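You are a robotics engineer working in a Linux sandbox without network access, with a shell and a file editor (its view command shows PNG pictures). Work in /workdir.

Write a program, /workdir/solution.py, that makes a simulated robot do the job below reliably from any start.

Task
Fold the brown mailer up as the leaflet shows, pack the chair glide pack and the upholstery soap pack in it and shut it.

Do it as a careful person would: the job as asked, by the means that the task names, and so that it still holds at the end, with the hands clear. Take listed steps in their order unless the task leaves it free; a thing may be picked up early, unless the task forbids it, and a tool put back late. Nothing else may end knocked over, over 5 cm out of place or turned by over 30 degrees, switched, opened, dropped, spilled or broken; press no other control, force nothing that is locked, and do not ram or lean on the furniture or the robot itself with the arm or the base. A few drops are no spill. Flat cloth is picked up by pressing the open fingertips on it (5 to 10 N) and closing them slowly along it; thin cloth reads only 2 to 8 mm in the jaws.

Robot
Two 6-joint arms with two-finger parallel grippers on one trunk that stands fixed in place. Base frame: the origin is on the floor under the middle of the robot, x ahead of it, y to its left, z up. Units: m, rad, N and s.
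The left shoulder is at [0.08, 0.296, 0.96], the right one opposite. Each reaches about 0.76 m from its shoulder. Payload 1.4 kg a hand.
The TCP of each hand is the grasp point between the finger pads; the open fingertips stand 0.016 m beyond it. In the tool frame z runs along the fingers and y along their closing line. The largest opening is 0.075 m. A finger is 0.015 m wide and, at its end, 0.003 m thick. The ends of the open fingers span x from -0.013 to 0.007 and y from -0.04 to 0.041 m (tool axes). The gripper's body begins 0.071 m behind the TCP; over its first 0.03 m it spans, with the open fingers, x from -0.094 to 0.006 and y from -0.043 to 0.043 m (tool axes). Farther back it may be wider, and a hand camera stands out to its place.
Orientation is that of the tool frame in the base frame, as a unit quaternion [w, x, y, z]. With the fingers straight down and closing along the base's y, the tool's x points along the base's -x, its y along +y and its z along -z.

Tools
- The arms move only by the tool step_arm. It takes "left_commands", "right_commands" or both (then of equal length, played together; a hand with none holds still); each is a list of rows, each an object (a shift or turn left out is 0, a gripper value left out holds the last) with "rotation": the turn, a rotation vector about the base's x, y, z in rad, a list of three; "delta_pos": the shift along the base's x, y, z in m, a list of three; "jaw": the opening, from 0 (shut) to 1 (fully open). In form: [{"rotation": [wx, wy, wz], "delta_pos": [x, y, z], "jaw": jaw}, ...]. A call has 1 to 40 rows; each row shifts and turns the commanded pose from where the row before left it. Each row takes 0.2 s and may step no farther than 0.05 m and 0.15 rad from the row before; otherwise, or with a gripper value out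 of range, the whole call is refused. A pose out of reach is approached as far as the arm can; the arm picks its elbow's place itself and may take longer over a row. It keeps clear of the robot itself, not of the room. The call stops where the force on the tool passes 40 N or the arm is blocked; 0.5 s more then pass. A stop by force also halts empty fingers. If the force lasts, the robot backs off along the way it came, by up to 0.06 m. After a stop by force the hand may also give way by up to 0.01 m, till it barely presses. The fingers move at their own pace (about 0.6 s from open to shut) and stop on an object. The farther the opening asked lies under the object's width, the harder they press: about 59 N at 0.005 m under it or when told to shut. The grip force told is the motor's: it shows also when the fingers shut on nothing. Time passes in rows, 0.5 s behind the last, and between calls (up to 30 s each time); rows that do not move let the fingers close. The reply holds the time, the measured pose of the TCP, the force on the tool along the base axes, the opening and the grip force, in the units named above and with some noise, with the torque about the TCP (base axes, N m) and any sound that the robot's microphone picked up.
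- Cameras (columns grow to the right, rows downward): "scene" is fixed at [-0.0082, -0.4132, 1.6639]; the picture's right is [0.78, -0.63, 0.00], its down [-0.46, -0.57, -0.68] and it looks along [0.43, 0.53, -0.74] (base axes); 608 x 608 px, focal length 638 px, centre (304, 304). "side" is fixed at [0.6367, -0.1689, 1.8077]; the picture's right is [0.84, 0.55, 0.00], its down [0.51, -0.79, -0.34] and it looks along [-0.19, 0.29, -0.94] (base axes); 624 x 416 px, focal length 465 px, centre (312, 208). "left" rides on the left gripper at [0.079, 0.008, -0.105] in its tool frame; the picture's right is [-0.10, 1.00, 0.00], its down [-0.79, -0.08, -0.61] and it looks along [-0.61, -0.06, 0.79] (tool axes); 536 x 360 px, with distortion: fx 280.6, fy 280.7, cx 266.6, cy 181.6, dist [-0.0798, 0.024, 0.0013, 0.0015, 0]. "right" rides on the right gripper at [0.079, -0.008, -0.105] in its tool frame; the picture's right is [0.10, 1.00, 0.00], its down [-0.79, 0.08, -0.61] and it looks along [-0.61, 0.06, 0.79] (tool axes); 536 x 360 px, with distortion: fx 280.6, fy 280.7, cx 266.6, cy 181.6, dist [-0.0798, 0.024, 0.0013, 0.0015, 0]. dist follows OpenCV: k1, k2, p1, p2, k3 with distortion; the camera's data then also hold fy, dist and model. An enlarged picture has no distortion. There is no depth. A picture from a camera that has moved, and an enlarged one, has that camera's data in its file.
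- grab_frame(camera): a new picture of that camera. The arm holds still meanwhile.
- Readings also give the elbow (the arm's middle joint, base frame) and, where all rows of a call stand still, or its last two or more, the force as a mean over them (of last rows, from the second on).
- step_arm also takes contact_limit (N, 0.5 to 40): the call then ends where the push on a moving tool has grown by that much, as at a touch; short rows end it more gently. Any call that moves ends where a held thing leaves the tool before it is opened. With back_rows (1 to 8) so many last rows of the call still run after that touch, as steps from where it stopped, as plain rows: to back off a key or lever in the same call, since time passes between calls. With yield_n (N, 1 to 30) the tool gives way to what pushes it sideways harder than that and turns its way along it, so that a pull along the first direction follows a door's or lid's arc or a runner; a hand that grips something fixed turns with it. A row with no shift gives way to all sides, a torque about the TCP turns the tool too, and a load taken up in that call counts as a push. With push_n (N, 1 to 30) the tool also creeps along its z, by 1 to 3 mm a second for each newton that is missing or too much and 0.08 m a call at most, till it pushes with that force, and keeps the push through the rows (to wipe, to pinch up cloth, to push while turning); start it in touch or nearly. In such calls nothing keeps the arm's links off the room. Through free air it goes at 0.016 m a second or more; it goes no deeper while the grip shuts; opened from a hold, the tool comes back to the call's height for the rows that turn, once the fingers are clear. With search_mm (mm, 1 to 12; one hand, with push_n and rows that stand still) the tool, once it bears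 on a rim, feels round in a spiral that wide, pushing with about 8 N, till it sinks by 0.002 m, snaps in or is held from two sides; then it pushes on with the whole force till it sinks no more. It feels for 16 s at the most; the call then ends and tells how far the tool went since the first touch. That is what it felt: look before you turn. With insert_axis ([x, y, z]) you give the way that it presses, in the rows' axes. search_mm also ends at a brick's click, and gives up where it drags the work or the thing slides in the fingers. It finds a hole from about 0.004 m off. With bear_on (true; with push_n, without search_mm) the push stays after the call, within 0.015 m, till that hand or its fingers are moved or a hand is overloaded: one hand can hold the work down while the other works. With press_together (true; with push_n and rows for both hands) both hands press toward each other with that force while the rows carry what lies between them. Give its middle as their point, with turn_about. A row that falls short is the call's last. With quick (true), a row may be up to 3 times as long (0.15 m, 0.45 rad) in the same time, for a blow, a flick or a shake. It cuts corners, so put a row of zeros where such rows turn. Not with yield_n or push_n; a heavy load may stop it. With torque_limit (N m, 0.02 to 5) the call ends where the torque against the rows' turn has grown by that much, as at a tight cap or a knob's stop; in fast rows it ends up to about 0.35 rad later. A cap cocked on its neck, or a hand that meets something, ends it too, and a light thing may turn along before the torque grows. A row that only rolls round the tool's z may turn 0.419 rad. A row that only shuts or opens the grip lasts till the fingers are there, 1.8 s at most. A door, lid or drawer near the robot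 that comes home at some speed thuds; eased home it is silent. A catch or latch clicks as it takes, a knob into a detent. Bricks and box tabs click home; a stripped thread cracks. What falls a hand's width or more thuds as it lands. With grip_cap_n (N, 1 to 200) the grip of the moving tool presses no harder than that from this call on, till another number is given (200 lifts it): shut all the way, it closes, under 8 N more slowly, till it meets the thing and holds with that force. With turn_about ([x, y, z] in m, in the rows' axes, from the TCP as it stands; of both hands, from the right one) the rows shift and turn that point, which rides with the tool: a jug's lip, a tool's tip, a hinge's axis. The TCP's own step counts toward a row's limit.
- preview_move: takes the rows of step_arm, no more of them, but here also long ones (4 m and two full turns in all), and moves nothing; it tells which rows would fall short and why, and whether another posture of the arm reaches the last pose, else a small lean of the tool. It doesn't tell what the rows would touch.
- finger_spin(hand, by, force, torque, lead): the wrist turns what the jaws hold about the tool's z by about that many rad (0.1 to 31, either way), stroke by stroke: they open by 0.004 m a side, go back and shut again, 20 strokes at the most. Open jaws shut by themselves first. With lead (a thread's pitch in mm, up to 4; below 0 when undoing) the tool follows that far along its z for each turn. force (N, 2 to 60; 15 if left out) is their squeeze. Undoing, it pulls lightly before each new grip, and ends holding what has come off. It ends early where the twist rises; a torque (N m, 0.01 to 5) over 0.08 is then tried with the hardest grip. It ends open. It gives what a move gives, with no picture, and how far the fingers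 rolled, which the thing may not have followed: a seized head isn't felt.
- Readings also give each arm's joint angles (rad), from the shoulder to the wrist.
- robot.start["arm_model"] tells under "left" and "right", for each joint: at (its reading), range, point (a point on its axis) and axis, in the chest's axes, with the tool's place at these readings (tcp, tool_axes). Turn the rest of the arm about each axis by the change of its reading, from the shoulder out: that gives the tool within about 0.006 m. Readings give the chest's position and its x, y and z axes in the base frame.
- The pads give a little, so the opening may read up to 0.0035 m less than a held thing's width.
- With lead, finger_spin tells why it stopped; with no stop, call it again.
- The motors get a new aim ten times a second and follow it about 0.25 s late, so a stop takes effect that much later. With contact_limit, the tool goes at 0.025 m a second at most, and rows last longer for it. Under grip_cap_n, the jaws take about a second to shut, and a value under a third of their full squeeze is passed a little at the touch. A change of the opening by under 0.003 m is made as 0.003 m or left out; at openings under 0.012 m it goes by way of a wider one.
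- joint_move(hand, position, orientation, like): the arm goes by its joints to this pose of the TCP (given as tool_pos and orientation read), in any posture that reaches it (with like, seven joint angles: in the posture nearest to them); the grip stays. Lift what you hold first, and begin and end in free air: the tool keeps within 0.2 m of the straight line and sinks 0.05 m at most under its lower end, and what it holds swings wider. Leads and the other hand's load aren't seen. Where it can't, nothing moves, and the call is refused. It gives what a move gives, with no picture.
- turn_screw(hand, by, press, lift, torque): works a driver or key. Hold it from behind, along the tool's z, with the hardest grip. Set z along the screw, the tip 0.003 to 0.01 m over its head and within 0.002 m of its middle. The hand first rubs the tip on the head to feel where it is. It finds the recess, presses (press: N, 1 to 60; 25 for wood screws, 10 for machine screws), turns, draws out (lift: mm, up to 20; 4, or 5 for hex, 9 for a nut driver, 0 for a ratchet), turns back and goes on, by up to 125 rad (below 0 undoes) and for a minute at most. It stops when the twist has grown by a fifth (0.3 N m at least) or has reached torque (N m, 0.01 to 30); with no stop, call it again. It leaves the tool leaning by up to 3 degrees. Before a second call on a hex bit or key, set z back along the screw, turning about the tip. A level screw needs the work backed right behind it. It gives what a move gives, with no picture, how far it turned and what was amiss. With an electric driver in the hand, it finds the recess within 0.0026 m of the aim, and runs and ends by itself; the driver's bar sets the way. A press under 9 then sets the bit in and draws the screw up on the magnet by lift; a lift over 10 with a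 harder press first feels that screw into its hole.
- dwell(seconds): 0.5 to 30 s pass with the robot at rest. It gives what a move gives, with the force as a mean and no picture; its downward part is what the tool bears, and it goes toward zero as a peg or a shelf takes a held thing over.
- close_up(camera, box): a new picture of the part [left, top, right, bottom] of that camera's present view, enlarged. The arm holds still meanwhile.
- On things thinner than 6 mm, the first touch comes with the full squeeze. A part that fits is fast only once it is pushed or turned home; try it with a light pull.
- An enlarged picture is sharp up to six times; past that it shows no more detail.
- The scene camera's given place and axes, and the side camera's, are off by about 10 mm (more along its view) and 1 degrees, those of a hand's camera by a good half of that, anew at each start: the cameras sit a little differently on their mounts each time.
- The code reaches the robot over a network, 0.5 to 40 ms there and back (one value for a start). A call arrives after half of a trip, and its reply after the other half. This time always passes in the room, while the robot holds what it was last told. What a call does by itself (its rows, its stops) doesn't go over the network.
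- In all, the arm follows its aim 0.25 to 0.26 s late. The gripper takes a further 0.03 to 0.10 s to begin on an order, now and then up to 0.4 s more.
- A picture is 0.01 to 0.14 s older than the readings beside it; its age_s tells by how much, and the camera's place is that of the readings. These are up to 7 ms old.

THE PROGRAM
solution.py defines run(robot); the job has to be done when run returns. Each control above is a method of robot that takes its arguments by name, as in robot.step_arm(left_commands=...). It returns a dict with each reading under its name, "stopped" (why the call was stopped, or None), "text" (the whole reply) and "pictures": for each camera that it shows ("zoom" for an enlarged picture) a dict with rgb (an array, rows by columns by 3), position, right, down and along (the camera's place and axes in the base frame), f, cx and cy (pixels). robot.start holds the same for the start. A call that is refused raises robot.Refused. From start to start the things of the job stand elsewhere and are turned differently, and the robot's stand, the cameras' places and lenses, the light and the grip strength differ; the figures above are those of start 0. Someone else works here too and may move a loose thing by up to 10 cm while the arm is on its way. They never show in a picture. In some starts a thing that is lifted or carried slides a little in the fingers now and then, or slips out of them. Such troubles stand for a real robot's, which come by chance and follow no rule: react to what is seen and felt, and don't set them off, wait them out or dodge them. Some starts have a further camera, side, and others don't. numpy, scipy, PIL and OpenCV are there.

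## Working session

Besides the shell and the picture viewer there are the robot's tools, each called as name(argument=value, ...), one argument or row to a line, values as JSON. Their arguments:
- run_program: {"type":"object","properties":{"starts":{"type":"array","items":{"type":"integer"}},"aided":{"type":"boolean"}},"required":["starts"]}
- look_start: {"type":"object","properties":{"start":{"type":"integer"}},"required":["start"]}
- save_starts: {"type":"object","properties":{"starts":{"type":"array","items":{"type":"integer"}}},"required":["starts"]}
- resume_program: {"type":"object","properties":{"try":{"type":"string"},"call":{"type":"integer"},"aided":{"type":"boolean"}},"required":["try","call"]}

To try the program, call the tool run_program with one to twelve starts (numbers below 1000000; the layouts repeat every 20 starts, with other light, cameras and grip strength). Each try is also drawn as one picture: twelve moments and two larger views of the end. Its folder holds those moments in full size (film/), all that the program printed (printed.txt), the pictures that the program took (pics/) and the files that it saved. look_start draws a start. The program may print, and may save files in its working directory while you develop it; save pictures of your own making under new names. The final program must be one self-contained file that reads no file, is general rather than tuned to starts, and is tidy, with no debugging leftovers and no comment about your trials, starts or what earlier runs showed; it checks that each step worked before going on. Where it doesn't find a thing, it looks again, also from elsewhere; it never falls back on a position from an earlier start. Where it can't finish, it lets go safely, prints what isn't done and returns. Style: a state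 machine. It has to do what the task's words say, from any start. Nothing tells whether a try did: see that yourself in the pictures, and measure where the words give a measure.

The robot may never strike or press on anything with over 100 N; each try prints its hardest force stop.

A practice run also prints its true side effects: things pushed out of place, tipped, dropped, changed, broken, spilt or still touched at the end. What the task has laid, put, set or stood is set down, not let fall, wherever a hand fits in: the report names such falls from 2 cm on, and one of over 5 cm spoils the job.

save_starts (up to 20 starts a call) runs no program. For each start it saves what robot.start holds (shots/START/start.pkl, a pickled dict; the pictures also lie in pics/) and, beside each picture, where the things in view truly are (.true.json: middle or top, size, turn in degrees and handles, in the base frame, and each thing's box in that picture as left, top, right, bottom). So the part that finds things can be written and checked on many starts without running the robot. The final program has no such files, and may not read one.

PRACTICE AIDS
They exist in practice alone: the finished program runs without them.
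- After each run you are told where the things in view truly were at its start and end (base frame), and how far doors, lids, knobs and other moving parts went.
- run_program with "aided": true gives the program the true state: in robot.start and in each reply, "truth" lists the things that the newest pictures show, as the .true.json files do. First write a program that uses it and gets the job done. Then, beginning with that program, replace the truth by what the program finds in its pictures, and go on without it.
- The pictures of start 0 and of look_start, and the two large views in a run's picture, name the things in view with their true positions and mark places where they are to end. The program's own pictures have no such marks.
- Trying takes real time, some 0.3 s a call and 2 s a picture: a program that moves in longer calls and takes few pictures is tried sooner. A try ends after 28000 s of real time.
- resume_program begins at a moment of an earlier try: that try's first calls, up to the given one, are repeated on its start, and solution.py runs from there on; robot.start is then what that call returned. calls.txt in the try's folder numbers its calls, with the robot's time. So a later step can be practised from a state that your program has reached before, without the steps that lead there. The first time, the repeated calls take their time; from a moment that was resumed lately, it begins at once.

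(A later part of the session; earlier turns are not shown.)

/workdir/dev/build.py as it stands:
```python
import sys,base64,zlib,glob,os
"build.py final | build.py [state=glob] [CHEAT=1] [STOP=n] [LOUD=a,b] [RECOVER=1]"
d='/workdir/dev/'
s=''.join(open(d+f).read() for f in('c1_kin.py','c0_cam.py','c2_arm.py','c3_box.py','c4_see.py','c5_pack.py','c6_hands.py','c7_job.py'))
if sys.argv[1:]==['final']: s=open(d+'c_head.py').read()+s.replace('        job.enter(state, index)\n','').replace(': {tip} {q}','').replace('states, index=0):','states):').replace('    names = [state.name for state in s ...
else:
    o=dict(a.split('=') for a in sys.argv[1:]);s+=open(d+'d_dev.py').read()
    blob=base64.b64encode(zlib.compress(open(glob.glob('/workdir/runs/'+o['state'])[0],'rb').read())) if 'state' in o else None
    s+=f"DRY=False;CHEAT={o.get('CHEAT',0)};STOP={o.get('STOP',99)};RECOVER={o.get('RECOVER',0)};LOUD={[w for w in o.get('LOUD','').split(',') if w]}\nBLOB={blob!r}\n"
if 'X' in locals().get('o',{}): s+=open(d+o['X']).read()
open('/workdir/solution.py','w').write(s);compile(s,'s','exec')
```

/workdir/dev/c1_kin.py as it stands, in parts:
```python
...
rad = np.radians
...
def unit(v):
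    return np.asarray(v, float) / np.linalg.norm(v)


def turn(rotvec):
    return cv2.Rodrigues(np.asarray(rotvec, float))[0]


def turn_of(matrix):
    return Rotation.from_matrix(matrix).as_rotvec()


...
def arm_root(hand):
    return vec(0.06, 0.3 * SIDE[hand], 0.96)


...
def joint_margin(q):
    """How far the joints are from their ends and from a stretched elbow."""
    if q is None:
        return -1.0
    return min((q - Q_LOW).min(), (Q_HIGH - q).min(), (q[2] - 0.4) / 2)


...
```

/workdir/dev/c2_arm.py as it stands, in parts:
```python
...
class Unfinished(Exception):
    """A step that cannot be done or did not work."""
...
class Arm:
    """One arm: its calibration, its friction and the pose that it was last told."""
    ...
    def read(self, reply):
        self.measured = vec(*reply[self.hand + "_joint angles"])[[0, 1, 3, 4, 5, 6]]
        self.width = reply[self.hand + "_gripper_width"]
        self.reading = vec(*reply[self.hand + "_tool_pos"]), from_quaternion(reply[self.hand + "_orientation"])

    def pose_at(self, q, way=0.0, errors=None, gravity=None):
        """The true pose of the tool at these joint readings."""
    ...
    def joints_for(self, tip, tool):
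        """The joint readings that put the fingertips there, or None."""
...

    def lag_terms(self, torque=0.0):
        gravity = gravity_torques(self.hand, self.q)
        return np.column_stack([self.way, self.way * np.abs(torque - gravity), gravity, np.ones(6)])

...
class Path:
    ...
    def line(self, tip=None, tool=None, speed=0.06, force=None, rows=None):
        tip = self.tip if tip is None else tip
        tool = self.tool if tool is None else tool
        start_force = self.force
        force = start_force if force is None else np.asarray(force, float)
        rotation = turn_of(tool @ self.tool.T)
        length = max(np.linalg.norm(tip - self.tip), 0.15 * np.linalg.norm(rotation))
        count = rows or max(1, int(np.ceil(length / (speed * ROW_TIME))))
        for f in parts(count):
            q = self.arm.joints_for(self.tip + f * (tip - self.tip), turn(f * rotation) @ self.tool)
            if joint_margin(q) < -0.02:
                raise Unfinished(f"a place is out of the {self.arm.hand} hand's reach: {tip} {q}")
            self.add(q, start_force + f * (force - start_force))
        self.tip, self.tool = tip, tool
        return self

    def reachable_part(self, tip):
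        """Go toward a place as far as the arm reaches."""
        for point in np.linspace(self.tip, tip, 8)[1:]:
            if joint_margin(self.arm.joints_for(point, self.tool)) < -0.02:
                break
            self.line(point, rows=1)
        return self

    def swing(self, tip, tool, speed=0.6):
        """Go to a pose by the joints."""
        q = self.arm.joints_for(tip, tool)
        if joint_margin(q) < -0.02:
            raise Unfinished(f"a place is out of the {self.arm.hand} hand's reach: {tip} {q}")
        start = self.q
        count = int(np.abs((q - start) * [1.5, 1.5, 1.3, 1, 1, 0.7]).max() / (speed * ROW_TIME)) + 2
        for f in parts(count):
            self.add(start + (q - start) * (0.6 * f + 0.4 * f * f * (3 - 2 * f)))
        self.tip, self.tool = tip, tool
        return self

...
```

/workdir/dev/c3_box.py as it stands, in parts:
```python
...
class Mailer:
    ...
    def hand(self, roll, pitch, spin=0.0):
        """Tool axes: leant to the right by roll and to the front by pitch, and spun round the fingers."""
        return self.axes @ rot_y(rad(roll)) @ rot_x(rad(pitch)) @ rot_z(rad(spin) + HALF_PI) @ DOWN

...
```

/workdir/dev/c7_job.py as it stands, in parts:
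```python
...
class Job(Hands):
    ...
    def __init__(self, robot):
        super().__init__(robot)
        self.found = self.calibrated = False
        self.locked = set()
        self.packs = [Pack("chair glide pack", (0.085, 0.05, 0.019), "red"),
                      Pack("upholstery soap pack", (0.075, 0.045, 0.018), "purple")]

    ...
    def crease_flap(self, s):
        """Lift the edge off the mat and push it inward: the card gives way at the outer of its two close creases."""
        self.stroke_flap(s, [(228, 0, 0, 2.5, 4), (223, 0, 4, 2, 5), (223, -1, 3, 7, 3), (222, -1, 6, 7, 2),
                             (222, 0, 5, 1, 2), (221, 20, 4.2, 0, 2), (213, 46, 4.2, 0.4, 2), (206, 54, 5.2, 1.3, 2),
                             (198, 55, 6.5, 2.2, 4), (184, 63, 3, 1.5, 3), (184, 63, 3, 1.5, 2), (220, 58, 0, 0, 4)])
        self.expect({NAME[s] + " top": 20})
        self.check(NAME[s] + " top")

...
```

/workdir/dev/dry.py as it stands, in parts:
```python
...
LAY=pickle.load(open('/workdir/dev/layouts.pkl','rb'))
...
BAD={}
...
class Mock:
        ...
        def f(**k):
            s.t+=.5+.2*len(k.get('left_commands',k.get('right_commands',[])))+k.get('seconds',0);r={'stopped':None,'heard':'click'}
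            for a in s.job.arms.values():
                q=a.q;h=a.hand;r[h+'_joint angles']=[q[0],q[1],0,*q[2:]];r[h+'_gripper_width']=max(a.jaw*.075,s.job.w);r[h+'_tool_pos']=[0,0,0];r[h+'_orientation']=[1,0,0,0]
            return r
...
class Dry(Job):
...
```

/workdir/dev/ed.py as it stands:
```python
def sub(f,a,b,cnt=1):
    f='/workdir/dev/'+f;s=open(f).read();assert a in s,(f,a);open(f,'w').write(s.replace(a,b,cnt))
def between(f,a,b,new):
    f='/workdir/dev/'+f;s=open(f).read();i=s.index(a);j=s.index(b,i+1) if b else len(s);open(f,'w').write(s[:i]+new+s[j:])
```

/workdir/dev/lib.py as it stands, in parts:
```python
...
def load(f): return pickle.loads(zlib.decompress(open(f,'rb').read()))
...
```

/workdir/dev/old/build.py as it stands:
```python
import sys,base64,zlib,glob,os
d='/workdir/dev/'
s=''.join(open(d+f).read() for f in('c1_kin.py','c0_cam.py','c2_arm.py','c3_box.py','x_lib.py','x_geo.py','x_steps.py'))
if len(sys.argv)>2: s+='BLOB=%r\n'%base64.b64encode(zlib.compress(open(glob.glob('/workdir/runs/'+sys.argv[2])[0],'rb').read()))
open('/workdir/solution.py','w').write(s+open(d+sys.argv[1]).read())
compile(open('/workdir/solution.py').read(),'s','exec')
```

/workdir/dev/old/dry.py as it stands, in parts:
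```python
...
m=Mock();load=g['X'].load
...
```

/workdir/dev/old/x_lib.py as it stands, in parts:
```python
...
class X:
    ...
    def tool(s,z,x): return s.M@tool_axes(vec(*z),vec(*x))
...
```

```bash
cd /workdir/runs; cut -c1-200 103_start53/printed.txt | head -40; echo; cut -c1-200 103_start57/printed.txt | head -40; cat ../dev/dry.py ../dev/dr.sh; cat ../dev/c1_kin.py | sed -n 60,151p
```

```text
[0] find the mailer call 0 t0
  gauge (0,5,-1) 1.1 mat [0.434 0.202 0.739]
[1] lay it ready call 17 t46
  look8 533/575 moved(-4,-5)y0.9  | err(0,-2)y-0.2 
[2] calibrate call 24 t64
  gauge (0,5,2) 0.8 mat [0.434 0.202 0.742]
  look27 537/574 moved(1,-2)y-0.1  | err(1,-2)y-0.1 
[3] crease the right flap call 63 t165
  look28 311/370 moved(2,1)y-0.1 rt=23 | err(2,-1)y-0.2 rt:21
[4] raise the right flap call 72 t188
  look29 524/566 moved(-3,-1)y0.4 rt=49 | err(-1,-2)y0.2 rt:46 ri:5
[5] make room on the left call 81 t211
  look30 509/565 moved(-13,-1)y1.2  | err(-0,-2)y0.3 ri:4
[6] crease the left flap call 88 t230
  look31 294/330 moved(-1,0)y0.2 rt=54 ri=-7 lt=18 li=2 | err(-2,-1)y0.6 rt:45 ri:4 lt:11 li:12
[7] raise the left flap call 97 t252
  look32 520/569 moved(1,0)y-0.1 rt=50 lt=44 li=14 | err(-0,-1)y0.5 ri:4 lt:16 li:47
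[8] fold the front and back walls call 106 t276
  pinch 2.2 (-0,0,1)
fold the front and back walls: a place is out of the right hand's reach: [0.571 0.062 0.996] [0.32  1.131 0.339 0.922 0.748 0.534]
  look33 508/562 moved(7,-7)y0.5 F=22 B=-0 L=-0 T=-0 rfe=5 rbe=-0 rw=-0 ro=1 rt=47 lfe=2 lbe=0 lw=0 lo=0 lt=36 li=21 | err(0,-2)y0.1 rfe:1 rbe:0 ro:0 rt:44 ri:4 lfe:0 lbe:-0 lo:-0 lt:15 li:46
[8] fold the front and back walls call 127 t351
  pinch 2.2 (-1,0,-0)
fold the front and back walls: a place is out of the right hand's reach: [0.571 0.062 0.996] [0.32  1.125 0.349 0.918 0.748 0.534]
  look34 521/563 moved(4,-2)y-0.2 F=26 B=1 L=-1 T=1 rfe=2 rbe=-0 rw=-0 ro=1 rt=48 lfe=2 lbe=0 lw=1 lo=0 lt=31 | err(0,-1)y0.4 rfe:1 rbe:0 ro:0 rt:44 ri:4 lfe:0 lbe:0 lo:0 lt:15 li:44
[8] fold the front and back walls call 148 t428
  pinch 2.2 (-0,-0,0)
fold the front and back walls: a place is out of the right hand's reach: [0.571 0.062 0.996] [0.32  1.136 0.331 0.926 0.748 0.534]
  look35 517/563 moved(4,1)y0.2 F=28 B=0 L=-0 T=0 rfe=1 rbe=0 rw=-0 ro=1 rt=46 lfe=1 lbe=1 lw=1 lo=0 lt=31 | err(1,-1)y-0.2 rfe:1 rbe:0 ro:0 rt:43 ri:3 lfe:1 lbe:1 lo:0 lt:15 li:44
RESULT ['fold the front and back walls', 'fold the left back ear', 'fold the left front ear', 'fold the left flap', 'stand the back wall up for the left wall', 'lock the left wall', 'fold the right ba
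end L:0 T:1 rw:0 lw:1
calls 168 t489 real 573

[0] find the mailer call 0 t0
  gauge (-0,3,-2) 1.6 mat [0.434 0.302 0.738]
[1] lay it ready call 18 t54
  look8 524/573 moved(1,-4)y5.6  | err(1,-1)y-0.1 
[1] lay it ready call 25 t74
  look9 522/574 moved(1,-2)y4.4  | err(1,-1)y-0.3 
[2] calibrate call 32 t94
  gauge (-1,3,-0) 0.4 mat [0.434 0.298 0.74 ]
  look28 542/567 moved(-1,-1)y0.2  | err(-1,-1)y0.2 
[3] crease the right flap call 71 t194
  look29 306/355 moved(1,2)y-0.3 rt=28 | err(0,1)y-0.1 rt:27
[4] raise the right flap call 80 t217
  look30 530/558 moved(-1,-1)y0.3 rt=56 ri=-7 | err(-1,-0)y0.2 rt:49 ri:4
[5] make room on the left call 89 t240
  look31 516/555 moved(-18,-0)y3.9  | err(-0,-1)y-0.6 rt:48 ri:4
[5] make room on the left call 96 t258
  look32 514/556 moved(-9,0)y3.9  | err(-1,-1)y-0.5 rt:48 ri:4
[6] crease the left flap call 103 t276
  look33 331/375 moved(-0,-0)y-0.1 lt=27 | err(-1,-2)y-0.6 rt:48 ri:4 lt:21 li:4
[7] raise the left flap call 112 t299
  look34 520/558 moved(0,2)y0.2 lt=58 li=-0 | err(-0,-0)y-0.4 rt:48 ri:3 lt:54 li:5
[8] fold the front and back walls call 121 t324
  pinch 2.1 (1,-2,-1)
  look35 548/593 moved(-8,-1)y-1.0 F=29 B=80 rt=50 ri=-2 lt=54 li=4 | err(0,1)y-0.3 ri:3
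[9] fold the left back ear call 143 t422
fold the left back ear: a place is out of the left hand's reach: [0.531 0.37  0.799] None
  look36 546/602 moved(3,-0)y0.1 F=27 B=77 L=3 T=-2 rfe=2 rbe=-1 rw=0 ro=1 rt=50 lfe=2 lbe=-1 lw=1 lo=1 lt=53 | err(1,0)y-0.1 rfe:1 rbe:-1 rw:0 ro:0 rt:48 ri:3 lfe:1 lbe:-1 lw:0 lo:0 lt:54
[9] fold the left back ear call 156 t464
fold the left back ear: a place is out of the left hand's reach: [0.533 0.367 0.796] None
  look37 552/603 moved(2,-0)y0.1 F=28 B=76 L=3 T=0 rfe=1 rbe=-1 rw=1 ro=1 rt=47 lfe=2 lbe=-1 lw=1 lo=1 lt=52 | err(-0,1)y0.0 rfe:1 rbe:-1 rw:0 ro:0 rt:48 lfe:1 lbe:-1 lw:0 lo:0 lt:54
[9] fold the left back ear call 169 t498
fold the left back ear: a place is out of the left hand's reach: [0.533 0.365 0.796] None
  look38 550/589 moved(5,1)y-0.1 F=28 B=76 L=3 T=1 rfe=1 rbe=-1 rw=1 ro=2 rt=47 lfe=2 lbe=-1 lw=1 lo=1 lt=51 | err(0,1)y-0.0 rfe:1 rbe:-1 rw:0 ro:0 rt:48 lfe:1 lbe:-1 lw:0 lo:0 lt:54
RESULT ['fold the left back ear', 'fold the left front ear', 'fold the left flap', 'stand the back wall up for the left wall', 'lock the left wall', 'fold the right back ear', 'fold the right front ea
end L:1 T:0 rw:0 lw:0
calls 181 t523 real 603
import sys,pickle,os,traceback,numpy as np
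exec(compile(open('/workdir/solution.py').read(),'solution.py','exec'));DRY=True
src=open('/workdir/dev/old/x_geo.py').read();FING=FINGER;exec(src[:src.index('def panel_dist')].replace("_box(.06,.1,.024,-.095,-.135)","_box(.063,.097,.018,-.092,-.128)"))
LAY=pickle.load(open('/workdir/dev/layouts.pkl','rb'))
for k,m in zip(range(20,24),((.382,.294),(.52,.294),(.534,.098),(.534,.22))):
    l=LAY[0];d=vec(*m,.74)-l['mat'];LAY[k]=dict(C=l['C']+d,yaw=l['yaw'],mat=l['mat']+d,packs={n:dict(p,centre=p['centre']+d*[.3,1,0]) for n,p in l['packs'].items()}) if isinstance(LAY,dict) else None
def panel_dist(box,P,name):
    A,t=box.frame(name);Q=(P-t)@A*1e3;a=PANELS[name][3];Q=Q[np.abs(Q[:,2])<30]
    if not len(Q): return 99
    d=np.roll(a,-1,0)-a;w=Q[:,None,:2]-a;s=np.clip((w*d).sum(2)/(d*d).sum(1),0,1);e=np.linalg.norm(w-s[...,None]*d,axis=2).min(1)
    cr=((a[:,1]>Q[:,None,1])!=((a+d)[:,1]>Q[:,None,1]))&(w[...,0]<d[:,0]*w[...,1]/(d[:,1]+1e-12));e[cr.sum(1)%2==1]=0
    return np.hypot(e,np.maximum(np.abs(Q[:,2]-1.5)-1.5,0)).min()
def clearance(job,st,moving,free):
    H={h:hand_pts(job.arms[h],*st[h]) for h in st};o={};D=job.true_mat-[.534,.146,.74]
    l,r=H[LEFT],H[RIGHT];A=np.vstack(l[:2])[::2];B=np.vstack(r[:2])[::2];tb=cKDTree(B);q=lambda t,P:t.query(P,distance_upper_bound=.11)[0].min()
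    o['hands']=1e3*min(q(tb,A),q(cKDTree(r[1]),l[1])-.015,q(tb,l[2])-.04,q(cKDTree(r[2]),A)-.04,q(cKDTree(r[2]),l[2])-.08)
    for s in moving:
        f,b,k,shaft=H[s];h=NAME[s][0];P=np.vstack([f,b]);qq=st[s][0]
        o[h+':table']=1e3*(b[:,2].min()-.74);
        o[h+':plate']=1e3*np.hypot(np.maximum(P[:,0]-.17,0),np.maximum(np.abs(P[:,2]-.87)-.02,0)).min()
        cyl=lambda P:np.hypot(np.maximum(np.linalg.norm((P-D)[:,:2]-[.55,.455],axis=1)-np.where(P[:,2]<.83,.034,.022),0),np.maximum(P[:,2]-.923,0)).min()
        o[h+':roller']=1e3*cyl(P);o[h+':armroller']=1e3*(cyl(k)-.04);Q=P-D
        o[h+':tray']=1e3*np.linalg.norm(np.maximum(np.abs(Q-[.435,-.235,.752])-[.108,.108,.013],0),axis=1).min()+8
        Z=Q[(Q[:,1]>-.05)&(Q[:,2]<1.02)];o[h+':leaflet']=1e3*(((Z-[.75,0,.74])@[-.87,0,.5]).min(initial=1))
        for p in job.packs:
            t=job.lay['packs'][p.name]
            if not p.packed and not job.state.startswith('pack'): o[h+':pack']=min(o.get(h+':pack',99),8+1e3*np.linalg.norm(np.maximum(np.abs((P-t['centre'])@rot_z(rad(t['yaw'])))-p.size/2,0),axis=1).min())
        if free and job.box is not None and job.holding.get(LEFT)!='flap':
            for n in PANELS: o[h+'~'+n]=panel_dist(job.box,P,n)+6
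    return o
import inspect
BAD={}
_jf=Arm.joints_for
def jf(a,tip,tool):
    q=_jf(a,tip,tool);fr=sys._getframe(1)
    if fr.f_code.co_name not in('line','swing'): return q
    m=300*joint_margin(q);what='J%d'%(1+np.minimum(np.minimum(q-Q_LOW,Q_HIGH-q),[9,9,(q[2]-.4)/2,9,9,9]).argmin()) if q is not None else 'far'
    d=0
    while q is None or q[2]<.4: d+=.005;q=_jf(a,tip+d*unit(arm_root(a.hand)-tip),tool);m=-d*1e3;what='far'
    if m<15:
        while fr.f_code.co_name in('line','swing','travel','swivel','come_to','backed_out','pinch','tilt','<genexpr>','follow'): fr=fr.f_back
        k=f'[{job.i}]{fr.f_code.co_name[:6]}:{fr.f_lineno}:{a.hand[0]}{what}';BAD[k]=min(BAD.get(k,99),m)
    return np.clip(q,Q_LOW,Q_HIGH)
Arm.joints_for=jf
class Mock:
    class Refused(Exception): pass
    def __init__(s,n): s.start=pickle.load(open(f'/workdir/shots/{n%20}/start.pkl','rb'));s.t=0
    def __getattr__(s,n):
        def f(**k):
            s.t+=.5+.2*len(k.get('left_commands',k.get('right_commands',[])))+k.get('seconds',0);r={'stopped':None,'heard':'click'}
            for a in s.job.arms.values():
                q=a.q;h=a.hand;r[h+'_joint angles']=[q[0],q[1],0,*q[2:]];r[h+'_gripper_width']=max(a.jaw*.075,s.job.w);r[h+'_tool_pos']=[0,0,0];r[h+'_orientation']=[1,0,0,0]
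            return r
        return f
class Dry(Job):
    w=.002;free=False
    def enter(s,state,i):
        if i>=LAST: raise Halt
        s.state=state.name;s.i=i;s.w=.002
    def find(s):
        s.found=True
        s.fly(*(s.path(h).grip(0).travel(*s.standby(h)) for h in s.arms));s.box=Mailer(s.lay['C'],rot_z(rad(s.lay['yaw'])));s.mat=s.true_mat;s.sight_blank(3)
    def sight_blank(s,n):
        for h in s.arms:
            for p in s.viewpoints(h,n): s.fly(s.path(h).travel(*p))
            s.fly(s.path(h).travel(*s.standby(h)))
    def view(s,c): return None
    def lies_inside(s,p,u,roll): s.fly(s.path(RIGHT).line(s.box.at(u,-6,105),s.box.hand(roll,31)).grip(75,2));p.centre=s.box.at(u,0,12);p.yaw=s.box.yaw+HALF_PI;return True
    def turn_pack(s,p):
        print('turn',p.name);super().turn_pack(p);t=s.lay['packs'][p.name];h=arm_root('right')-p.centre;off=np.degrees(wrap(2*(np.arctan2(h[1],h[0])-rad(t['yaw'])))/2);t['yaw']+=np.sign(off)*30
    def measure(s,v,moved,fixed): return s.box.bent({'back':66}) if 'left back ear' in moved else s.box
    def pinch(s,h,*a): s.w=.008 if a[4]=='side wall' else .002;super().pinch(h,*a)
    def pick(s,p):
        t=s.lay['packs'][p.name];s.w=p.size[1]
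        def loc(*a): p.centre,p.yaw=vec(*t['centre']),rad(t['yaw']);return True
        p.locate=loc;p.fit=1;l=super().pick(p);s.W.setdefault(s.i,{})['lean']=-l if l>36 else 99;return l
    def fly(s,*p,**k): s.free=True;super().fly(*p,**k);s.free=False
    def go(s,*paths,**k):
        st={h:(a.q,a.jaw) for h,a in s.arms.items()};n=max(len(p.rows) for p in paths);side={a:h for h,a in s.arms.items()};W=s.W.setdefault(s.i,{})
        for j in list(range(1,n,3))+[n-1] if s.i>=FIRST else():
            for p in paths:
                if p.rows: st[side[p.arm]]=p.rows[min(j,len(p.rows)-1)][:2]
            for key,v in clearance(s,st,[side[p.arm] for p in paths],s.free).items(): W[key]=min(W.get(key,1e9),v)
        super().go(*paths,**k)
    def recover(s): traceback.print_exc(limit=-3);raise Halt
FIRST,LAST=int(sys.argv[1]),int(sys.argv[2])
for n in map(int,sys.argv[3:]):
    m=Mock(n);job=Dry(m);m.job=job;job.lay=LAY[n];job.W={};job.true_mat=job.lay['mat']
    try: work(job,make_states(job))
    except Halt: pass
    print(n,job.true_mat[:2],round(m.t),'s',' '.join(f'[{i}] '+' '.join(f'{k}={v:.0f}' for k,v in W.items() if v<12) for i,W in job.W.items() if min(W.values(),default=99)<12),'\n     ',' '.join(f'{k}={v:.0f}' for k,v in BAD.items()),flush=True);BAD.clear()
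#!/bin/bash
# dr.sh first last layouts...
export OMP_NUM_THREADS=1; cd /workdir/dev; a=$1; b=$2; shift 2; L=("$@"); h=$(( (${#L[@]}+1)/2 ))
python3 dry.py $a $b ${L[@]:0:$h} > /tmp/d1.txt 2>&1 & python3 dry.py $a $b ${L[@]:$h} > /tmp/d2.txt 2>&1; wait; cat /tmp/d1.txt /tmp/d2.txt | grep -v "^Trace\|^Unfin"
    z = unit(fingers)
    x = unit(camera - z * (camera @ z))
    return np.column_stack([x, np.cross(z, x), z])


def parts(count):
    return np.arange(1, count + 1) / count


def sweep(first, last, count):
    return first + (last - first) * parts(count)


def from_quaternion(q):
    return Rotation.from_quat([q[1], q[2], q[3], q[0]]).as_matrix()


def wrap(angle):
    return (angle + np.pi) % (2 * np.pi) - np.pi


# -------------------------------------------------------------- kinematics

LEFT, RIGHT = -1, 1
NAME = {LEFT: "left", RIGHT: "right"}
SIDE = {"left": 1, "right": -1}
Q_LOW = vec(-2.583, -1.536, 0.035, -1.536, 0.035, -2.059)
Q_HIGH = vec(3.019, 2.059, 3.054, 1.536, 3.107, 2.059)
Q_MIDDLE = vec(0, 0.8, HALF_PI, 0.6, HALF_PI, 0)
WRIST_TO_TCP = vec(0.044, 0, 0.1663)
UPPER_ARM, FOREARM, WRIST_DROP = 0.264, vec(0.245, 0, 0.06), 0.074


def arm_root(hand):
    return vec(0.06, 0.3 * SIDE[hand], 0.96)


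def chain(hand, q):
    """A point on each joint's axis, the axes, and the pose of the tool."""
    s = SIDE[hand]
    r1 = rot_z(-s * q[0])
    p1 = arm_root(hand)
    p2 = p1 + 0.02 * r1[:, 0]
    p3 = p2 + UPPER_ARM * (r1 @ rot_y(q[1]))[:, 2]
    p4 = p3 + r1 @ rot_y(q[1] + q[2] - HALF_PI) @ FOREARM
    r4 = r1 @ rot_y(q[1] + q[2] + q[3] - np.pi)
    wrist = p4 - WRIST_DROP * r4[:, 2]
    r5 = r4 @ rot_x(s * (q[4] - HALF_PI))
    tool = r5 @ rot_z(s * q[5]) @ DOWN
    points = np.array([p1, p2, p3, p4, wrist, wrist])
    axes = np.array([-s * EZ, r1[:, 1], r1[:, 1], r1[:, 1], s * r4[:, 0], s * r5[:, 2]])
    return points, axes, wrist + tool @ WRIST_TO_TCP, tool


def inverse(hand, p, tool):
    """The joint angles for a pose of the tool, or None if it is too far."""
    s = SIDE[hand]
    w = p - tool @ WRIST_TO_TCP - arm_root(hand)
    azimuth = np.arctan2(w[1], w[0])
    m = rot_z(-azimuth) @ tool @ DOWN
    pitch = np.arctan2(m[0, 2], m[2, 2])
    r = np.hypot(w[0], w[1]) - 0.02 + WRIST_DROP * np.sin(pitch)
    z = w[2] + WRIST_DROP * np.cos(pitch)
    lower = np.linalg.norm(FOREARM)
    bend = (r * r + z * z - UPPER_ARM ** 2 - lower ** 2) / (2 * UPPER_ARM * lower)
    if abs(bend) > 1:
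        return None
    bend = np.arccos(bend)
    q2 = np.arctan2(r, z) - np.arctan2(lower * np.sin(bend), UPPER_ARM + lower * np.cos(bend))
    q3 = bend + np.arctan2(FOREARM[2], FOREARM[0])
    q5 = HALF_PI + s * np.arcsin(np.clip(-m[1, 2], -1, 1))
    return vec(-s * azimuth, q2, q3, pitch - q2 - q3 + np.pi, q5, s * np.arctan2(m[1, 0], m[1, 1]))


def joint_margin(q):
    """How far the joints are from their ends and from a stretched elbow."""
    if q is None:
        return -1.0
    return min((q - Q_LOW).min(), (Q_HIGH - q).min(), (q[2] - 0.4) / 2)


def gravity_torques(hand, q):
    points, axes, _, tool = chain(hand, q)
    centres = np.vstack([(points[1:4] + points[2:5]) / 2, points[4], points[4] + 0.07 * tool[:, 2]])
    weights = 9.81 * vec(1.47, 0.98, 0.47, 0.4, 0.7)
    torques = np.zeros(6)
    for j in range(1, 6):
        lever = weights[j - 1:] @ (centres[j - 1:] - points[j])
        torques[j] = lever[0] * axes[j, 1] - lever[1] * axes[j, 0]
    return torques
```

```bash
cd /workdir/dev; python3 build.py; sed -i 's/    if m<15:/    if m<int(os.environ.get("M",15)):/' dry.py; time M=45 ./dr.sh 30 26 13 17 10 7 3 1 20 21 22 23 2>&1 | cut -c1-900
```

```text
13 [0.434 0.198] 618 s  
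      [8]fold_f:1478:rJ3=22 [8]fold_f:1483:rJ3=29
17 [0.434 0.294] 618 s  
      [4]stroke:1402:rJ3=38 [8]fold_f:1478:rJ3=32 [8]fold_f:1483:rJ3=37 [8]let_go:1142:lJ4=30 [9]push_o:1524:lJ3=37
10 [0.486 0.294] 625 s  
      [8]fold_f:1478:rJ3=32 [8]fold_f:1483:rJ3=37 [8]let_go:1142:lJ4=30 [9]push_o:1524:lJ3=37
7 [0.534 0.15 ] 615 s  
      [8]let_go:1142:lJ4=34
3 [0.382 0.098] 622 s  
      
1 [0.482 0.246] 619 s  
      [8]fold_f:1478:rJ3=33 [8]fold_f:1483:rJ3=39
20 [0.382 0.294] 615 s  
      [8]fold_f:1478:rJ3=32 [8]fold_f:1483:rJ3=37 [8]let_go:1142:lJ4=30 [9]push_o:1524:lJ3=37
21 [0.52  0.294] 630 s  
      [8]fold_f:1478:rJ3=32 [8]fold_f:1483:rJ3=37 [8]let_go:1142:lJ4=30 [9]push_o:1524:lJ3=37
22 [0.534 0.098] 615 s  
      
23 [0.534 0.22 ] 620 s  
      [8]fold_f:1478:rJ3=28 [8]fold_f:1483:rJ3=34 [8]let_go:1142:lJ4=32
real	0m48.160s
user	1m31.133s
sys	0m0.490s
```

```bash
cd /workdir/dev; python3 - <<'E'
from ed import *
sub('c2_arm.py','''    def lag_terms(self''','''    def joints_near(self, tip, tool):
        """The joint readings for a pose; at the edge of its reach the hand leans a little."""
        axes = [unit(np.cross(-tool[:, 2], arm_root(self.hand) - tip))]
        for lean in np.arange(0, 15, 1.5):
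            q = max((self.joints_for(tip, turn(rad(lean) * axis) @ tool) for axis in axes), key=joint_margin)
            if joint_margin(q) > 0:
                return q
            axes[1:] = [*tool.T, *-tool.T]
        raise Unfinished(f"a place is out of the {self.hand} hand's reach: {tip} {q}")

    def lag_terms(self''')
sub('c2_arm.py','''            q = self.arm.joints_for(self.tip + f * (tip - self.tip), turn(f * rotation) @ self.tool)
            if joint_margin(q) < -0.02:
                raise Unfinished(f"a place is out of the {self.arm.hand} hand's reach: {tip} {q}")
''','''            q = self.arm.joints_near(self.tip + f * (tip - self.tip), turn(f * rotation) @ self.tool)
''')
sub('c2_arm.py','''        q = self.arm.joints_for(tip, tool)
        if joint_margin(q) < -0.02:
            raise Unfinished(f"a place is out of the {self.arm.hand} hand's reach: {tip} {q}")
        start = self.q
''','''        start, q = self.q, self.arm.joints_near(tip, tool)
''')
sub('c2_arm.py',"if joint_margin(self.arm.joints_for(point, self.tool)) < -0.02:","if joint_margin(self.arm.joints_for(point, self.tool)) <= 0:")
s=open('dry.py').read()
i=s.index('_jf=Arm.joints_for');j=s.index('class Mock')
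s=s[:i]+'''_jn=Arm.joints_near
def jn(a,tip,tool):
    fr=sys._getframe(1)
    try: q=_jn(a,tip,tool);m=np.degrees(np.linalg.norm(turn_of(a.pose_at(q)[1]@tool.T)))
    except Unfinished: q=a.q;m=99
    if m>.5:
        while fr.f_code.co_name in('line','swing','travel','swivel','come_to','backed_out','pinch','tilt','<genexpr>','follow'): fr=fr.f_back
        k=f'[{job.i}]{fr.f_code.co_name[:6]}:{fr.f_lineno}:{a.hand[0]}';BAD[k]=max(BAD.get(k,0),m)
    return q
Arm.joints_near=jn
ERR=pickle.load(open('/workdir/dev/errs.pkl','rb'))
'''+s[j:]
s=s.replace("m=Mock(n);job=Dry(m);m.job=job;job.lay=LAY[n];","e,n=divmod(n,100);m=Mock(n);job=Dry(m);m.job=job;job.lay=LAY[n]\n    for h,a in job.arms.items(): a.errors=ERR[(e*7+n)%len(ERR)][h] if e else a.errors\n    ").replace("print(n,job.true_mat","print(e,n,job.true_mat").replace("'\\n     ',","'|',")
open('dry.py','w').write(s)
import glob,pickle,numpy as np
E={}
for d in sorted(glob.glob('/workdir/runs/*')):
    fs=sorted(glob.glob(d+'/*.state'),key=lambda f:int(f.split('/')[-1][:-6]))
    if not fs or int(d.split('/')[-1][:3])<60: continue
    try: st=pickle.load(open(fs[-1],'rb'))
    except Exception as e: continue
    if st.get('calibrated') and len(st['arms'][1]['errors'])==36: E[d.split('start')[1]]={h:a['errors'] for h,a in st['arms'].items()}
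print(list(E));pickle.dump(list(E.values()),open('errs.pkl','wb'))
E
python3 build.py; time ./dr.sh 30 26 $(for e in 1 2; do for n in 13 17 10 7 1 23 0 11 15 4 9 19; do echo $((e*100+n)); done; done) 2>&1 | cut -c1-300
```

```text
  File "/workdir/dev/dry.py", line 43, in <module>
    ERR=pickle.load(open('/workdir/dev/errs.pkl','rb'))
                    ~~~~^^^^^^^^^^^^^^^^^^^^^^^^^^^^^^
FileNotFoundError: [Errno 2] No such file or directory: '/workdir/dev/errs.pkl'
  File "/workdir/dev/dry.py", line 43, in <module>
    ERR=pickle.load(open('/workdir/dev/errs.pkl','rb'))
                    ~~~~^^^^^^^^^^^^^^^^^^^^^^^^^^^^^^
FileNotFoundError: [Errno 2] No such file or directory: '/workdir/dev/errs.pkl'Traceback (most recent call last):
  File "<stdin>", line 44, in <module>
  File "<stdin>", line 44, in <lambda>
ValueError: invalid literal for int() with base 10: 'cal'

real	0m1.136s
user	0m1.882s
sys	0m0.242s
```

```bash
cd /workdir/dev; cat > errs.py <<'E'
import glob,pickle,numpy as np,re
E={}
for d in sorted(glob.glob('/workdir/runs/*')):
    fs=sorted([f for f in glob.glob(d+'/*.state') if f.split('/')[-1][:-6].isdigit()],key=lambda f:int(f.split('/')[-1][:-6]))
    if not fs or int(d.split('/')[-1][:3])<60: continue
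    try: st=pickle.load(open(fs[-1],'rb'))
    except Exception as e: continue
    if st.get('calibrated') and len(st['arms'][1]['errors'])==36: E[d.split('start')[1]]={h:a['errors'] for h,a in st['arms'].items()}
print(list(E));pickle.dump(list(E.values()),open('errs.pkl','wb'))
E
python3 errs.py; time ./dr.sh 30 26 $(for e in 1 2; do for n in 13 17 10 7 1 23 0 11 15 4 9 19; do echo $((e*100+n)); done; done) 2>&1 | cut -c1-300
```

```text
['3', '10', '25', '28', '30', '21', '23', '29', '34', '37', '50', '41', '42', '44', '46', '47', '48', '51', '53', '57', '58', '60', '70']
1 13 [0.434 0.198] 617 s  | 
1 17 [0.434 0.294] 620 s  | 
1 10 [0.486 0.294] 625 s  | 
1 7 [0.534 0.15 ] 614 s  | 
1 1 [0.482 0.246] 618 s  | 
1 23 [0.534 0.22 ] 619 s  | 
1 0 [0.434 0.246] 615 s  | 
1 11 [0.482 0.194] 615 s  | [2]sight_:64:r=1 [8]fold_f:1483:r=3 [8]fold_f:1488:r=3
1 15 [0.434 0.25 ] 614 s  | 
1 4 [0.386 0.25 ] 615 s  | 
1 9 [0.534 0.146] 616 s  | 
1 19 [0.386 0.198] 624 s  | [8]fold_f:1483:r=1
2 13 [0.434 0.198] 618 s  | 
2 17 [0.434 0.294] 620 s  | 
2 10 [0.486 0.294] 625 s  | 
2 7 [0.534 0.15 ] 614 s  | 
2 1 [0.482 0.246] 618 s  | 
2 23 [0.534 0.22 ] 620 s  | 
2 0 [0.434 0.246] 614 s  | 
2 11 [0.482 0.194] 612 s  | 
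2 15 [0.434 0.25 ] 614 s  | 
2 4 [0.386 0.25 ] 615 s  | [8]fold_f:1483:r=3 [8]fold_f:1488:r=1
2 9 [0.534 0.146] 616 s  | 
2 19 [0.386 0.198] 624 s  | 
real	2m33.577s
user	4m47.367s
sys	0m0.438s
```

```bash
cd /workdir/dev; cat x1.py; python3 build.py state='103_start53/88.state' X=x1.py; grep -h -A1 -E "crease the|raise the" ../runs/103_*/printed.txt | grep look | sed -E 's/.*y-?[0-9.]+ (.*)\| err[^ ]* (.*)/\1 | \2/' | paste - - - - | cut -c1-230
```

```text
def experiment(job):
    st=make_states(job)[job.index0];job.state=st.name;go=Job.go
    s=LEFT if 'left' in st.name else RIGHT;N=NAME[s]
    def loud(*paths,**k):
        rows=[p.rows for p in paths];n=max(map(len,rows))
        fine=n>30 and paths[0].arm is job.arms[s] and any(np.any(r[2]) for r in rows[0])
        if not fine: return go(job,*paths,**k)
        cuts=[0]+[n-c for c in CUTS]+[n]
        for i,j in zip(cuts,cuts[1:]):
            for p,r in zip(paths,rows): p.rows=r[i:j]
            go(job,*paths,**k)
            job.robot.grab_frame(camera='scene')
            A=job.truth(job.robot.calls)[1];a=job.arms[s];T=job.T
            print(n-j,nums(job.box.local(a.tip()[0])),'d',nums(job.box.axes.T@(a.tip()[0]-a.tip(True)[0])*1e3),'f',(job.box.axes.T@felt(a)).round(1),*[f'{SH[n]}={A[n]:.1f}' for n in(N+' outer',N+' top',N+' inner') if n in A],T['brown mailer']['tilt'])
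    job.go=loud
    st.act()
CUTS=[28,26,24,23,22,21,20,19,18,16,15,14,13,12,10,8]
rt=26 lt=4  | rt:24 ri:3	rt=57  | rt:53 ri:4	lt=25  | rt:51 ri:4 lt:21 li:3	lt=55 li=2  | rt:51 ri:4 lt:53
rt=23  | rt:23	rt=51  | rt:50 ri:3	lt=17 li=3  | ri:3 lt:19	lt=61 li=-3  | ri:3 lt:56 li:8
rt=23  | rt:25	rt=53 ri=-5  | rt:50 ri:3	lt=23  | rt:48 ri:3 lt:18 li:6	lt=60  | ri:3 lt:52 li:9
rt=17  | rt:21	rt=53 ri=-3  | rt:52 ri:3	lt=26 li=-5  | ri:3 lt:21 li:3	lt=59  | ri:3 lt:54 li:6
rt=24  | rt:22	rt=42  | rt:46	  look32 LOST  | err(0,-3)y0.4 lt:20	F=0 B=0 L=-1 T=-0 rfe=0 rbe=0 rw=0 ro=2 rt=43 lfe=0 lbe=0 lw=-1 lo=2 lt=15 li=3  | rfe:0 rbe:0 ro:0 rt:44 lfe:0 lbe:0 lo:0 lt:20
lt=44  | lt:50	rt=19 lt=8 li=-6  | rt:19 lt:-0 li:-0	rt=44 lt=2 li=-2  | rt:45	lt=17  | lt:18
lt=54  | lt:51 li:3	rt=20  | rt:19	rt=50  | rt:49 ri:3	lt=21  | ri:3 lt:19
lt=52 li=3  | ri:3 lt:52	rt=23  | rt:21	rt=49  | rt:46 ri:5	rt=54 ri=-7 lt=18 li=2  | rt:45 ri:4 lt:11 li:12
rt=50 lt=44 li=14  | ri:4 lt:16 li:47	rt=28  | rt:27	rt=56 ri=-7  | rt:49 ri:4	lt=27  | rt:48 ri:4 lt:21 li:4
lt=58 li=-0  | rt:48 ri:3 lt:54 li:5	rt=20 ri=-5  | rt:17 ri:1	rt=53  | rt:46 ri:4	lt=23 li=-6  | rt:45 ri:3 lt:20
lt=53 li=-1  | ri:3 lt:53	rt=23  | rt:21	rt=46  | rt:46	lt=28  | lt:22 li:4
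lt=56 li=2  | lt:52	rt=23  | rt:20 ri:3	rt=49  | rt:47 ri:4	lt=24  | ri:4 lt:20 li:5
lt=53 li=2  | ri:4 lt:50			
```

resume_program(
  try="103_start53",
  call=88,
  aided=true,
)

```text
start 53: the program ran to its end; ended at 258 s after 40 calls; force stops 0; side effects: mailer is still touched; picture: runs/110_start53/film.png
truly, at the start (base frame, m): brown mailer middle [0.3, 0.205, 0.741], turned -87.0 degrees; chair glide pack middle [0.518, -0.265, 0.749], turned 146.0 degrees; brown mailer inside top [0.304, 0.205, 0.743], turned -87.0 degrees; upholstery soap pack middle [0.525, -0.076, 0.749], turned 61.0 degrees; brown mailer back wall middle [0.388, 0.21, 0.741], turned to -0.0 degrees (shut 90.0, open 0.0); brown mailer right back ear middle [0.393, 0.095, 0.741], turned to 0.0 degrees (shut 90.0, open 0.0); brown mailer right outer wall middle [0.307, 0.08, 0.741], turned to -0.0 degrees (shut 90.0, open 0.0); brown mailer lid middle [0.474, 0.214, 0.741], turned to -0.0 degrees (shut 90.0, open 0.0); brown mailer left back ear middle [0.38, 0.324, 0.741], turned to 0.0 degrees (shut 90.0, open 0.0); brown mailer front wall middle [0.212, 0.2, 0.741], turned to 0.0 degrees (shut 90.0, open 0.0); brown mailer left outer wall middle [0.293, 0.329, 0.741], turned to -0.0 degrees (shut 90.0, open 0.0); brown mailer right wall top middle [0.309, 0.045, 0.741], turned to 0.0 degrees (shut 90.0, open 0.0); brown mailer right lid wing middle [0.48, 0.109, 0.741], turned to 0.0 degrees (shut 90.0, open 0.0); brown mailer right front ear middle [0.22, 0.085, 0.741], turned to -0.0 degrees (shut 90.0, open 0.0); brown mailer left lid wing middle [0.468, 0.32, 0.741], turned to 0.0 degrees (shut 90.0, open 0.0); brown mailer left wall top middle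 [0.291, 0.364, 0.741], turned to 0.0 degrees (shut 90.0, open 0.0)
truly, at the end (base frame, m): brown mailer middle [0.349, 0.14, 0.741], turned -90.0 degrees; chair glide pack middle [0.518, -0.265, 0.749], turned 146.0 degrees; brown mailer inside top [0.353, 0.14, 0.743], turned -90.0 degrees; upholstery soap pack middle [0.525, -0.076, 0.749], turned 61.0 degrees; brown mailer right outer wall middle [0.35, 0.015, 0.741], turned to 0.0 degrees (shut 90.0, open 0.0); brown mailer back wall middle [0.437, 0.141, 0.741], turned to 0.0 degrees (shut 90.0, open 0.0); brown mailer front wall middle [0.262, 0.139, 0.742], turned to 0.1 degrees (shut 90.0, open 0.0); brown mailer right back ear middle [0.437, 0.026, 0.742], turned to 0.0 degrees (shut 90.0, open 0.0); brown mailer right wall top middle [0.35, -0.019, 0.744], turned to 44.7 degrees (shut 90.0, open 0.0); brown mailer right front ear middle [0.263, 0.024, 0.742], turned to 0.0 degrees (shut 90.0, open 0.0); brown mailer left inner wall middle [0.348, 0.331, 0.756], turned to -1.1 degrees (shut 90.0, open 0.0); brown mailer right inner wall middle [0.351, -0.041, 0.77], turned to 4.3 degrees (shut 90.0, open 0.0); brown mailer left wall top middle [0.348, 0.3, 0.743], turned to 23.8 degrees (shut 90.0, open 0.0); brown mailer left outer wall middle [0.348, 0.265, 0.742], turned to 0.0 degrees (shut 90.0, open 0.0); brown mailer lid middle [0.524, 0.141, 0.742], turned to -0.0 degrees (shut 90.0, open 0.0); brown mailer left back ear middle [0.435, 0.256, 0.742], turned to 0.1 degrees (shut 90.0, open 0.0)
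truly, parts that move: brown mailer back wall turns from 90 (shut) to 0 (open) degrees: -0 at the start, -0 to -0 on the way, 0 at the end; brown mailer right back ear turns from 90 (shut) to 0 (open) degrees: 0 at the start, 0 to 0 on the way, 0 at the end; brown mailer right outer wall turns from 90 (shut) to 0 (open) degrees: -0 at the start, -0 to 0.8 on the way, 0 at the end; brown mailer lid turns from 90 (shut) to 0 (open) degrees: -0 at the start, -0 to -0 on the way, -0 at the end; brown mailer left back ear turns from 90 (shut) to 0 (open) degrees: 0 at the start, 0 to 0.1 on the way, 0.1 at the end; brown mailer front wall turns from 90 (shut) to 0 (open) degrees: 0 at the start, 0 to 0.1 on the way, 0.1 at the end; brown mailer left outer wall turns from 90 (shut) to 0 (open) degrees: -0 at the start, -0 to 8.5 on the way, 0 at the end; brown mailer right wall top turns from 90 (shut) to 0 (open) degrees: 0 at the start, 0 to 46.2 on the way, 44.7 at the end
28 (-201,-1,4) d (-1,-1,2) f [ 4.3  0.3 -3.7] lo=0.0 lt=0.0 li=0.0 0
26 (-202,-1,4) d (-1,-1,2) f [ 3.7  0.2 -6.6] lo=0.0 lt=0.0 li=0.0 0
24 (-201,-2,3) d (-1,-2,1) f [ 4.9  0.3 -7.5] lo=0.0 lt=0.0 li=0.0 0
23 (-200,-2,3) d (-0,-2,1) f [ 6.4  0.4 -7.4] lo=0.0 lt=0.0 li=0.0 0
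22 (-200,-2,4) d (-1,-2,1) f [ 6.   0.4 -5.2] lo=0.0 lt=0.0 li=0.0 0
21 (-200,-2,4) d (-0,-2,2) f [ 5.5  0.5 -2.6] lo=0.0 lt=0.0 li=0.0 0
20 (-199,-2,9) d (0,-2,-4) f [4.6 0.2 2.4] lo=1.6 lt=0.0 li=0.0 0
19 (-198,-3,20) d (1,-3,-3) f [4.3 0.2 2. ] lo=4.0 lt=2.8 li=2.5 0
18 (-196,-2,33) d (-1,-2,-2) f [4.4 0.2 1.2] lo=6.9 lt=6.3 li=5.7 0
16 (-187,-2,52) d (0,-2,-1) f [ 4.8  0.3 -0.5] lo=8.5 lt=13.6 li=13.0 0
15 (-183,-3,55) d (0,-3,-2) f [ 5.3  0.3 -0.1] lo=7.5 lt=17.6 li=14.9 0
14 (-178,-2,57) d (4,-2,-0) f [ 4.9  0.4 -1.1] lo=1.6 lt=32.4 li=14.9 0
13 (-174,-2,58) d (6,-2,1) f [ 4.6  0.4 -1.9] lo=-0.0 lt=37.8 li=14.9 0
12 (-171,-2,60) d (6,-2,3) f [ 4.8  0.4 -3.6] lo=-0.0 lt=40.8 li=14.9 0
10 (-165,-2,64) d (6,-2,3) f [ 4.1  0.4 -4.5] lo=-0.0 lt=47.3 li=14.9 0
8 (-158,-2,68) d (4,-2,2) f [ 1.9  0.3 -3.3] lo=-0.0 lt=54.9 li=14.9 0
0 (-202,5,100) d (0,5,0) f [ 0.2 -0.9 -1. ] lo=0.0 lt=23.8 li=-1.1 0
  look31 290/329 moved(-2,0)y0.2 rt=54 ri=-7 lt=25 | err(-2,-1)y0.6 rt:45 ri:4 lt:24
```

```bash
cd /workdir/dev; python3 - <<'E'
from ed import *
sub('c7_job.py','''(221, 20, 4.2, 0, 2), (213, 46, 4.2, 0.4, 2), (206, 54, 5.2, 1.3, 2),
                             (198, 55, 6.5, 2.2, 4), (184, 63, 3, 1.5, 3),''','''(221, 20, 4.2, 0, 2), (213, 46, 4.2, 0.4, 5), (206, 54, 5.2, 1.3, 10),
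                             (198, 55, 6.5, 2.2, 16), (184, 63, 3, 1.5, 4),''')
sub('c7_job.py','''"""Lift the edge off the mat and push it inward: the card gives way at the outer of its two close creases."""''','''"""Lift the edge off the mat and push it inward, so slowly that only the first of its two close creases gives."""''')
E
python3 build.py state='103_start53/88.state' STOP=9
```

```text
(no output)
```

resume_program(
  try="103_start53",
  call=88,
  aided=true,
)

```text
start 53: the program ran to its end; ended at 476 s after 61 calls; force stops 0; side effects: none; picture: runs/111_start53/film.png
truly, at the start (base frame, m): brown mailer middle [0.3, 0.205, 0.741], turned -87.0 degrees; chair glide pack middle [0.518, -0.265, 0.749], turned 146.0 degrees; brown mailer inside top [0.304, 0.205, 0.743], turned -87.0 degrees; upholstery soap pack middle [0.525, -0.076, 0.749], turned 61.0 degrees; brown mailer back wall middle [0.388, 0.21, 0.741], turned to -0.0 degrees (shut 90.0, open 0.0); brown mailer right back ear middle [0.393, 0.095, 0.741], turned to 0.0 degrees (shut 90.0, open 0.0); brown mailer right outer wall middle [0.307, 0.08, 0.741], turned to -0.0 degrees (shut 90.0, open 0.0); brown mailer lid middle [0.474, 0.214, 0.741], turned to -0.0 degrees (shut 90.0, open 0.0); brown mailer left back ear middle [0.38, 0.324, 0.741], turned to 0.0 degrees (shut 90.0, open 0.0); brown mailer front wall middle [0.212, 0.2, 0.741], turned to 0.0 degrees (shut 90.0, open 0.0); brown mailer left outer wall middle [0.293, 0.329, 0.741], turned to -0.0 degrees (shut 90.0, open 0.0); brown mailer right wall top middle [0.309, 0.045, 0.741], turned to 0.0 degrees (shut 90.0, open 0.0); brown mailer right lid wing middle [0.48, 0.109, 0.741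], turned to 0.0 degrees (shut 90.0, open 0.0); brown mailer right front ear middle [0.22, 0.085, 0.741], turned to -0.0 degrees (shut 90.0, open 0.0); brown mailer left lid wing middle [0.468, 0.32, 0.741], turned to 0.0 degrees (shut 90.0, open 0.0); brown mailer left wall top middle [0.291, 0.364, 0.741], turned to 0.0 degrees (shut 90.0, open 0.0)
truly, at the end (base frame, m): brown mailer middle [0.409, 0.126, 0.742], turned -93.0 degrees; chair glide pack middle [0.518, -0.265, 0.749], turned 146.0 degrees; brown mailer inside top [0.413, 0.126, 0.743], turned -93.0 degrees; upholstery soap pack middle [0.525, -0.076, 0.749], turned 61.0 degrees; brown mailer right inner wall middle [0.4, -0.055, 0.77], turned to 4.0 degrees (shut 90.0, open 0.0); brown mailer left inner wall middle [0.417, 0.303, 0.773], turned to 1.0 degrees (shut 90.0, open 0.0); brown mailer right lid wing middle [0.477, 0.018, 0.858], turned to 1.3 degrees (shut 90.0, open 0.0); brown mailer left lid wing middle [0.488, 0.228, 0.858], turned to 0.0 degrees (shut 90.0, open 0.0); brown mailer right wall top middle [0.401, -0.032, 0.744], turned to 44.2 degrees (shut 90.0, open 0.0); brown mailer left wall top middle [0.416, 0.285, 0.744], turned to 55.6 degrees (shut 90.0, open 0.0); brown mailer right back ear middle [0.466, 0.009, 0.771], turned to -1.2 degrees (shut 90.0, open 0.0); brown mailer right outer wall middle [0.403, 0.002, 0.742], turned to 0.2 degrees (shut 90.0, open 0.0); brown mailer left back ear middle [0.477, 0.238, 0.771], turned to -1.2 degrees (shut 90.0, open 0.0); brown mailer left outer wall middle [0.414, 0.251, 0.742], turned to -0.0 degrees (shut 90.0, open 0.0); brown mailer left front ear middle [0.331, 0.245, 0.757], turned to 1.3 degrees (shut 90.0, open 0.0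); brown mailer right front ear middle [0.321, 0.015, 0.757], turned to 1.2 degrees (shut 90.0, open 0.0)
truly, parts that move: brown mailer back wall turns from 90 (shut) to 0 (open) degrees: -0 at the start, -2.7 to 138.8 on the way, 80.4 at the end; brown mailer right back ear turns from 90 (shut) to 0 (open) degrees: 0 at the start, -6.1 to 0.1 on the way, -1.2 at the end; brown mailer right outer wall turns from 90 (shut) to 0 (open) degrees: -0 at the start, -0 to 2.7 on the way, 0.2 at the end; brown mailer lid turns from 90 (shut) to 0 (open) degrees: -0 at the start, -1.8 to 15.8 on the way, 5.5 at the end; brown mailer left back ear turns from 90 (shut) to 0 (open) degrees: 0 at the start, -6.1 to 0.1 on the way, -1.2 at the end; brown mailer front wall turns from 90 (shut) to 0 (open) degrees: 0 at the start, 0 to 54 on the way, 33.9 at the end; brown mailer left outer wall turns from 90 (shut) to 0 (open) degrees: -0 at the start, -0.5 to 6.8 on the way, -0 at the end; brown mailer right wall top turns from 90 (shut) to 0 (open) degrees: 0 at the start, 0 to 44.7 on the way, 44.2 at the end
[6] crease the left flap call 88 t0
  look31 291/331 moved(-2,1)y0.3 rt=54 ri=-7 lt=25 | err(-2,-1)y0.6 rt:45 ri:4 lt:23
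[7] raise the left flap call 97 t258
  look32 511/562 moved(2,-0)y-0.2 rt=49 lt=58 | err(0,-1)y0.5 ri:4 lt:56 li:1
[8] fold the front and back walls call 106 t282
  pinch 2.2 (0,1,2)
  look33 438/465 moved(-2,-46)y-3.3 F=29 B=1 | err(1,0)y-0.3 ri:4 li:1
[8] fold the front and back walls call 128 t382
  pinch 2.2 (2,-1,-0)
  look34 476/541 moved(-4,-16)y-1.7 F=30 B=78 L=6 | err(1,-1)y0.2 ri:4 li:1
HALT
end L:6 T:0 rw:1 lw:0
calls 149 t476 real 278
```

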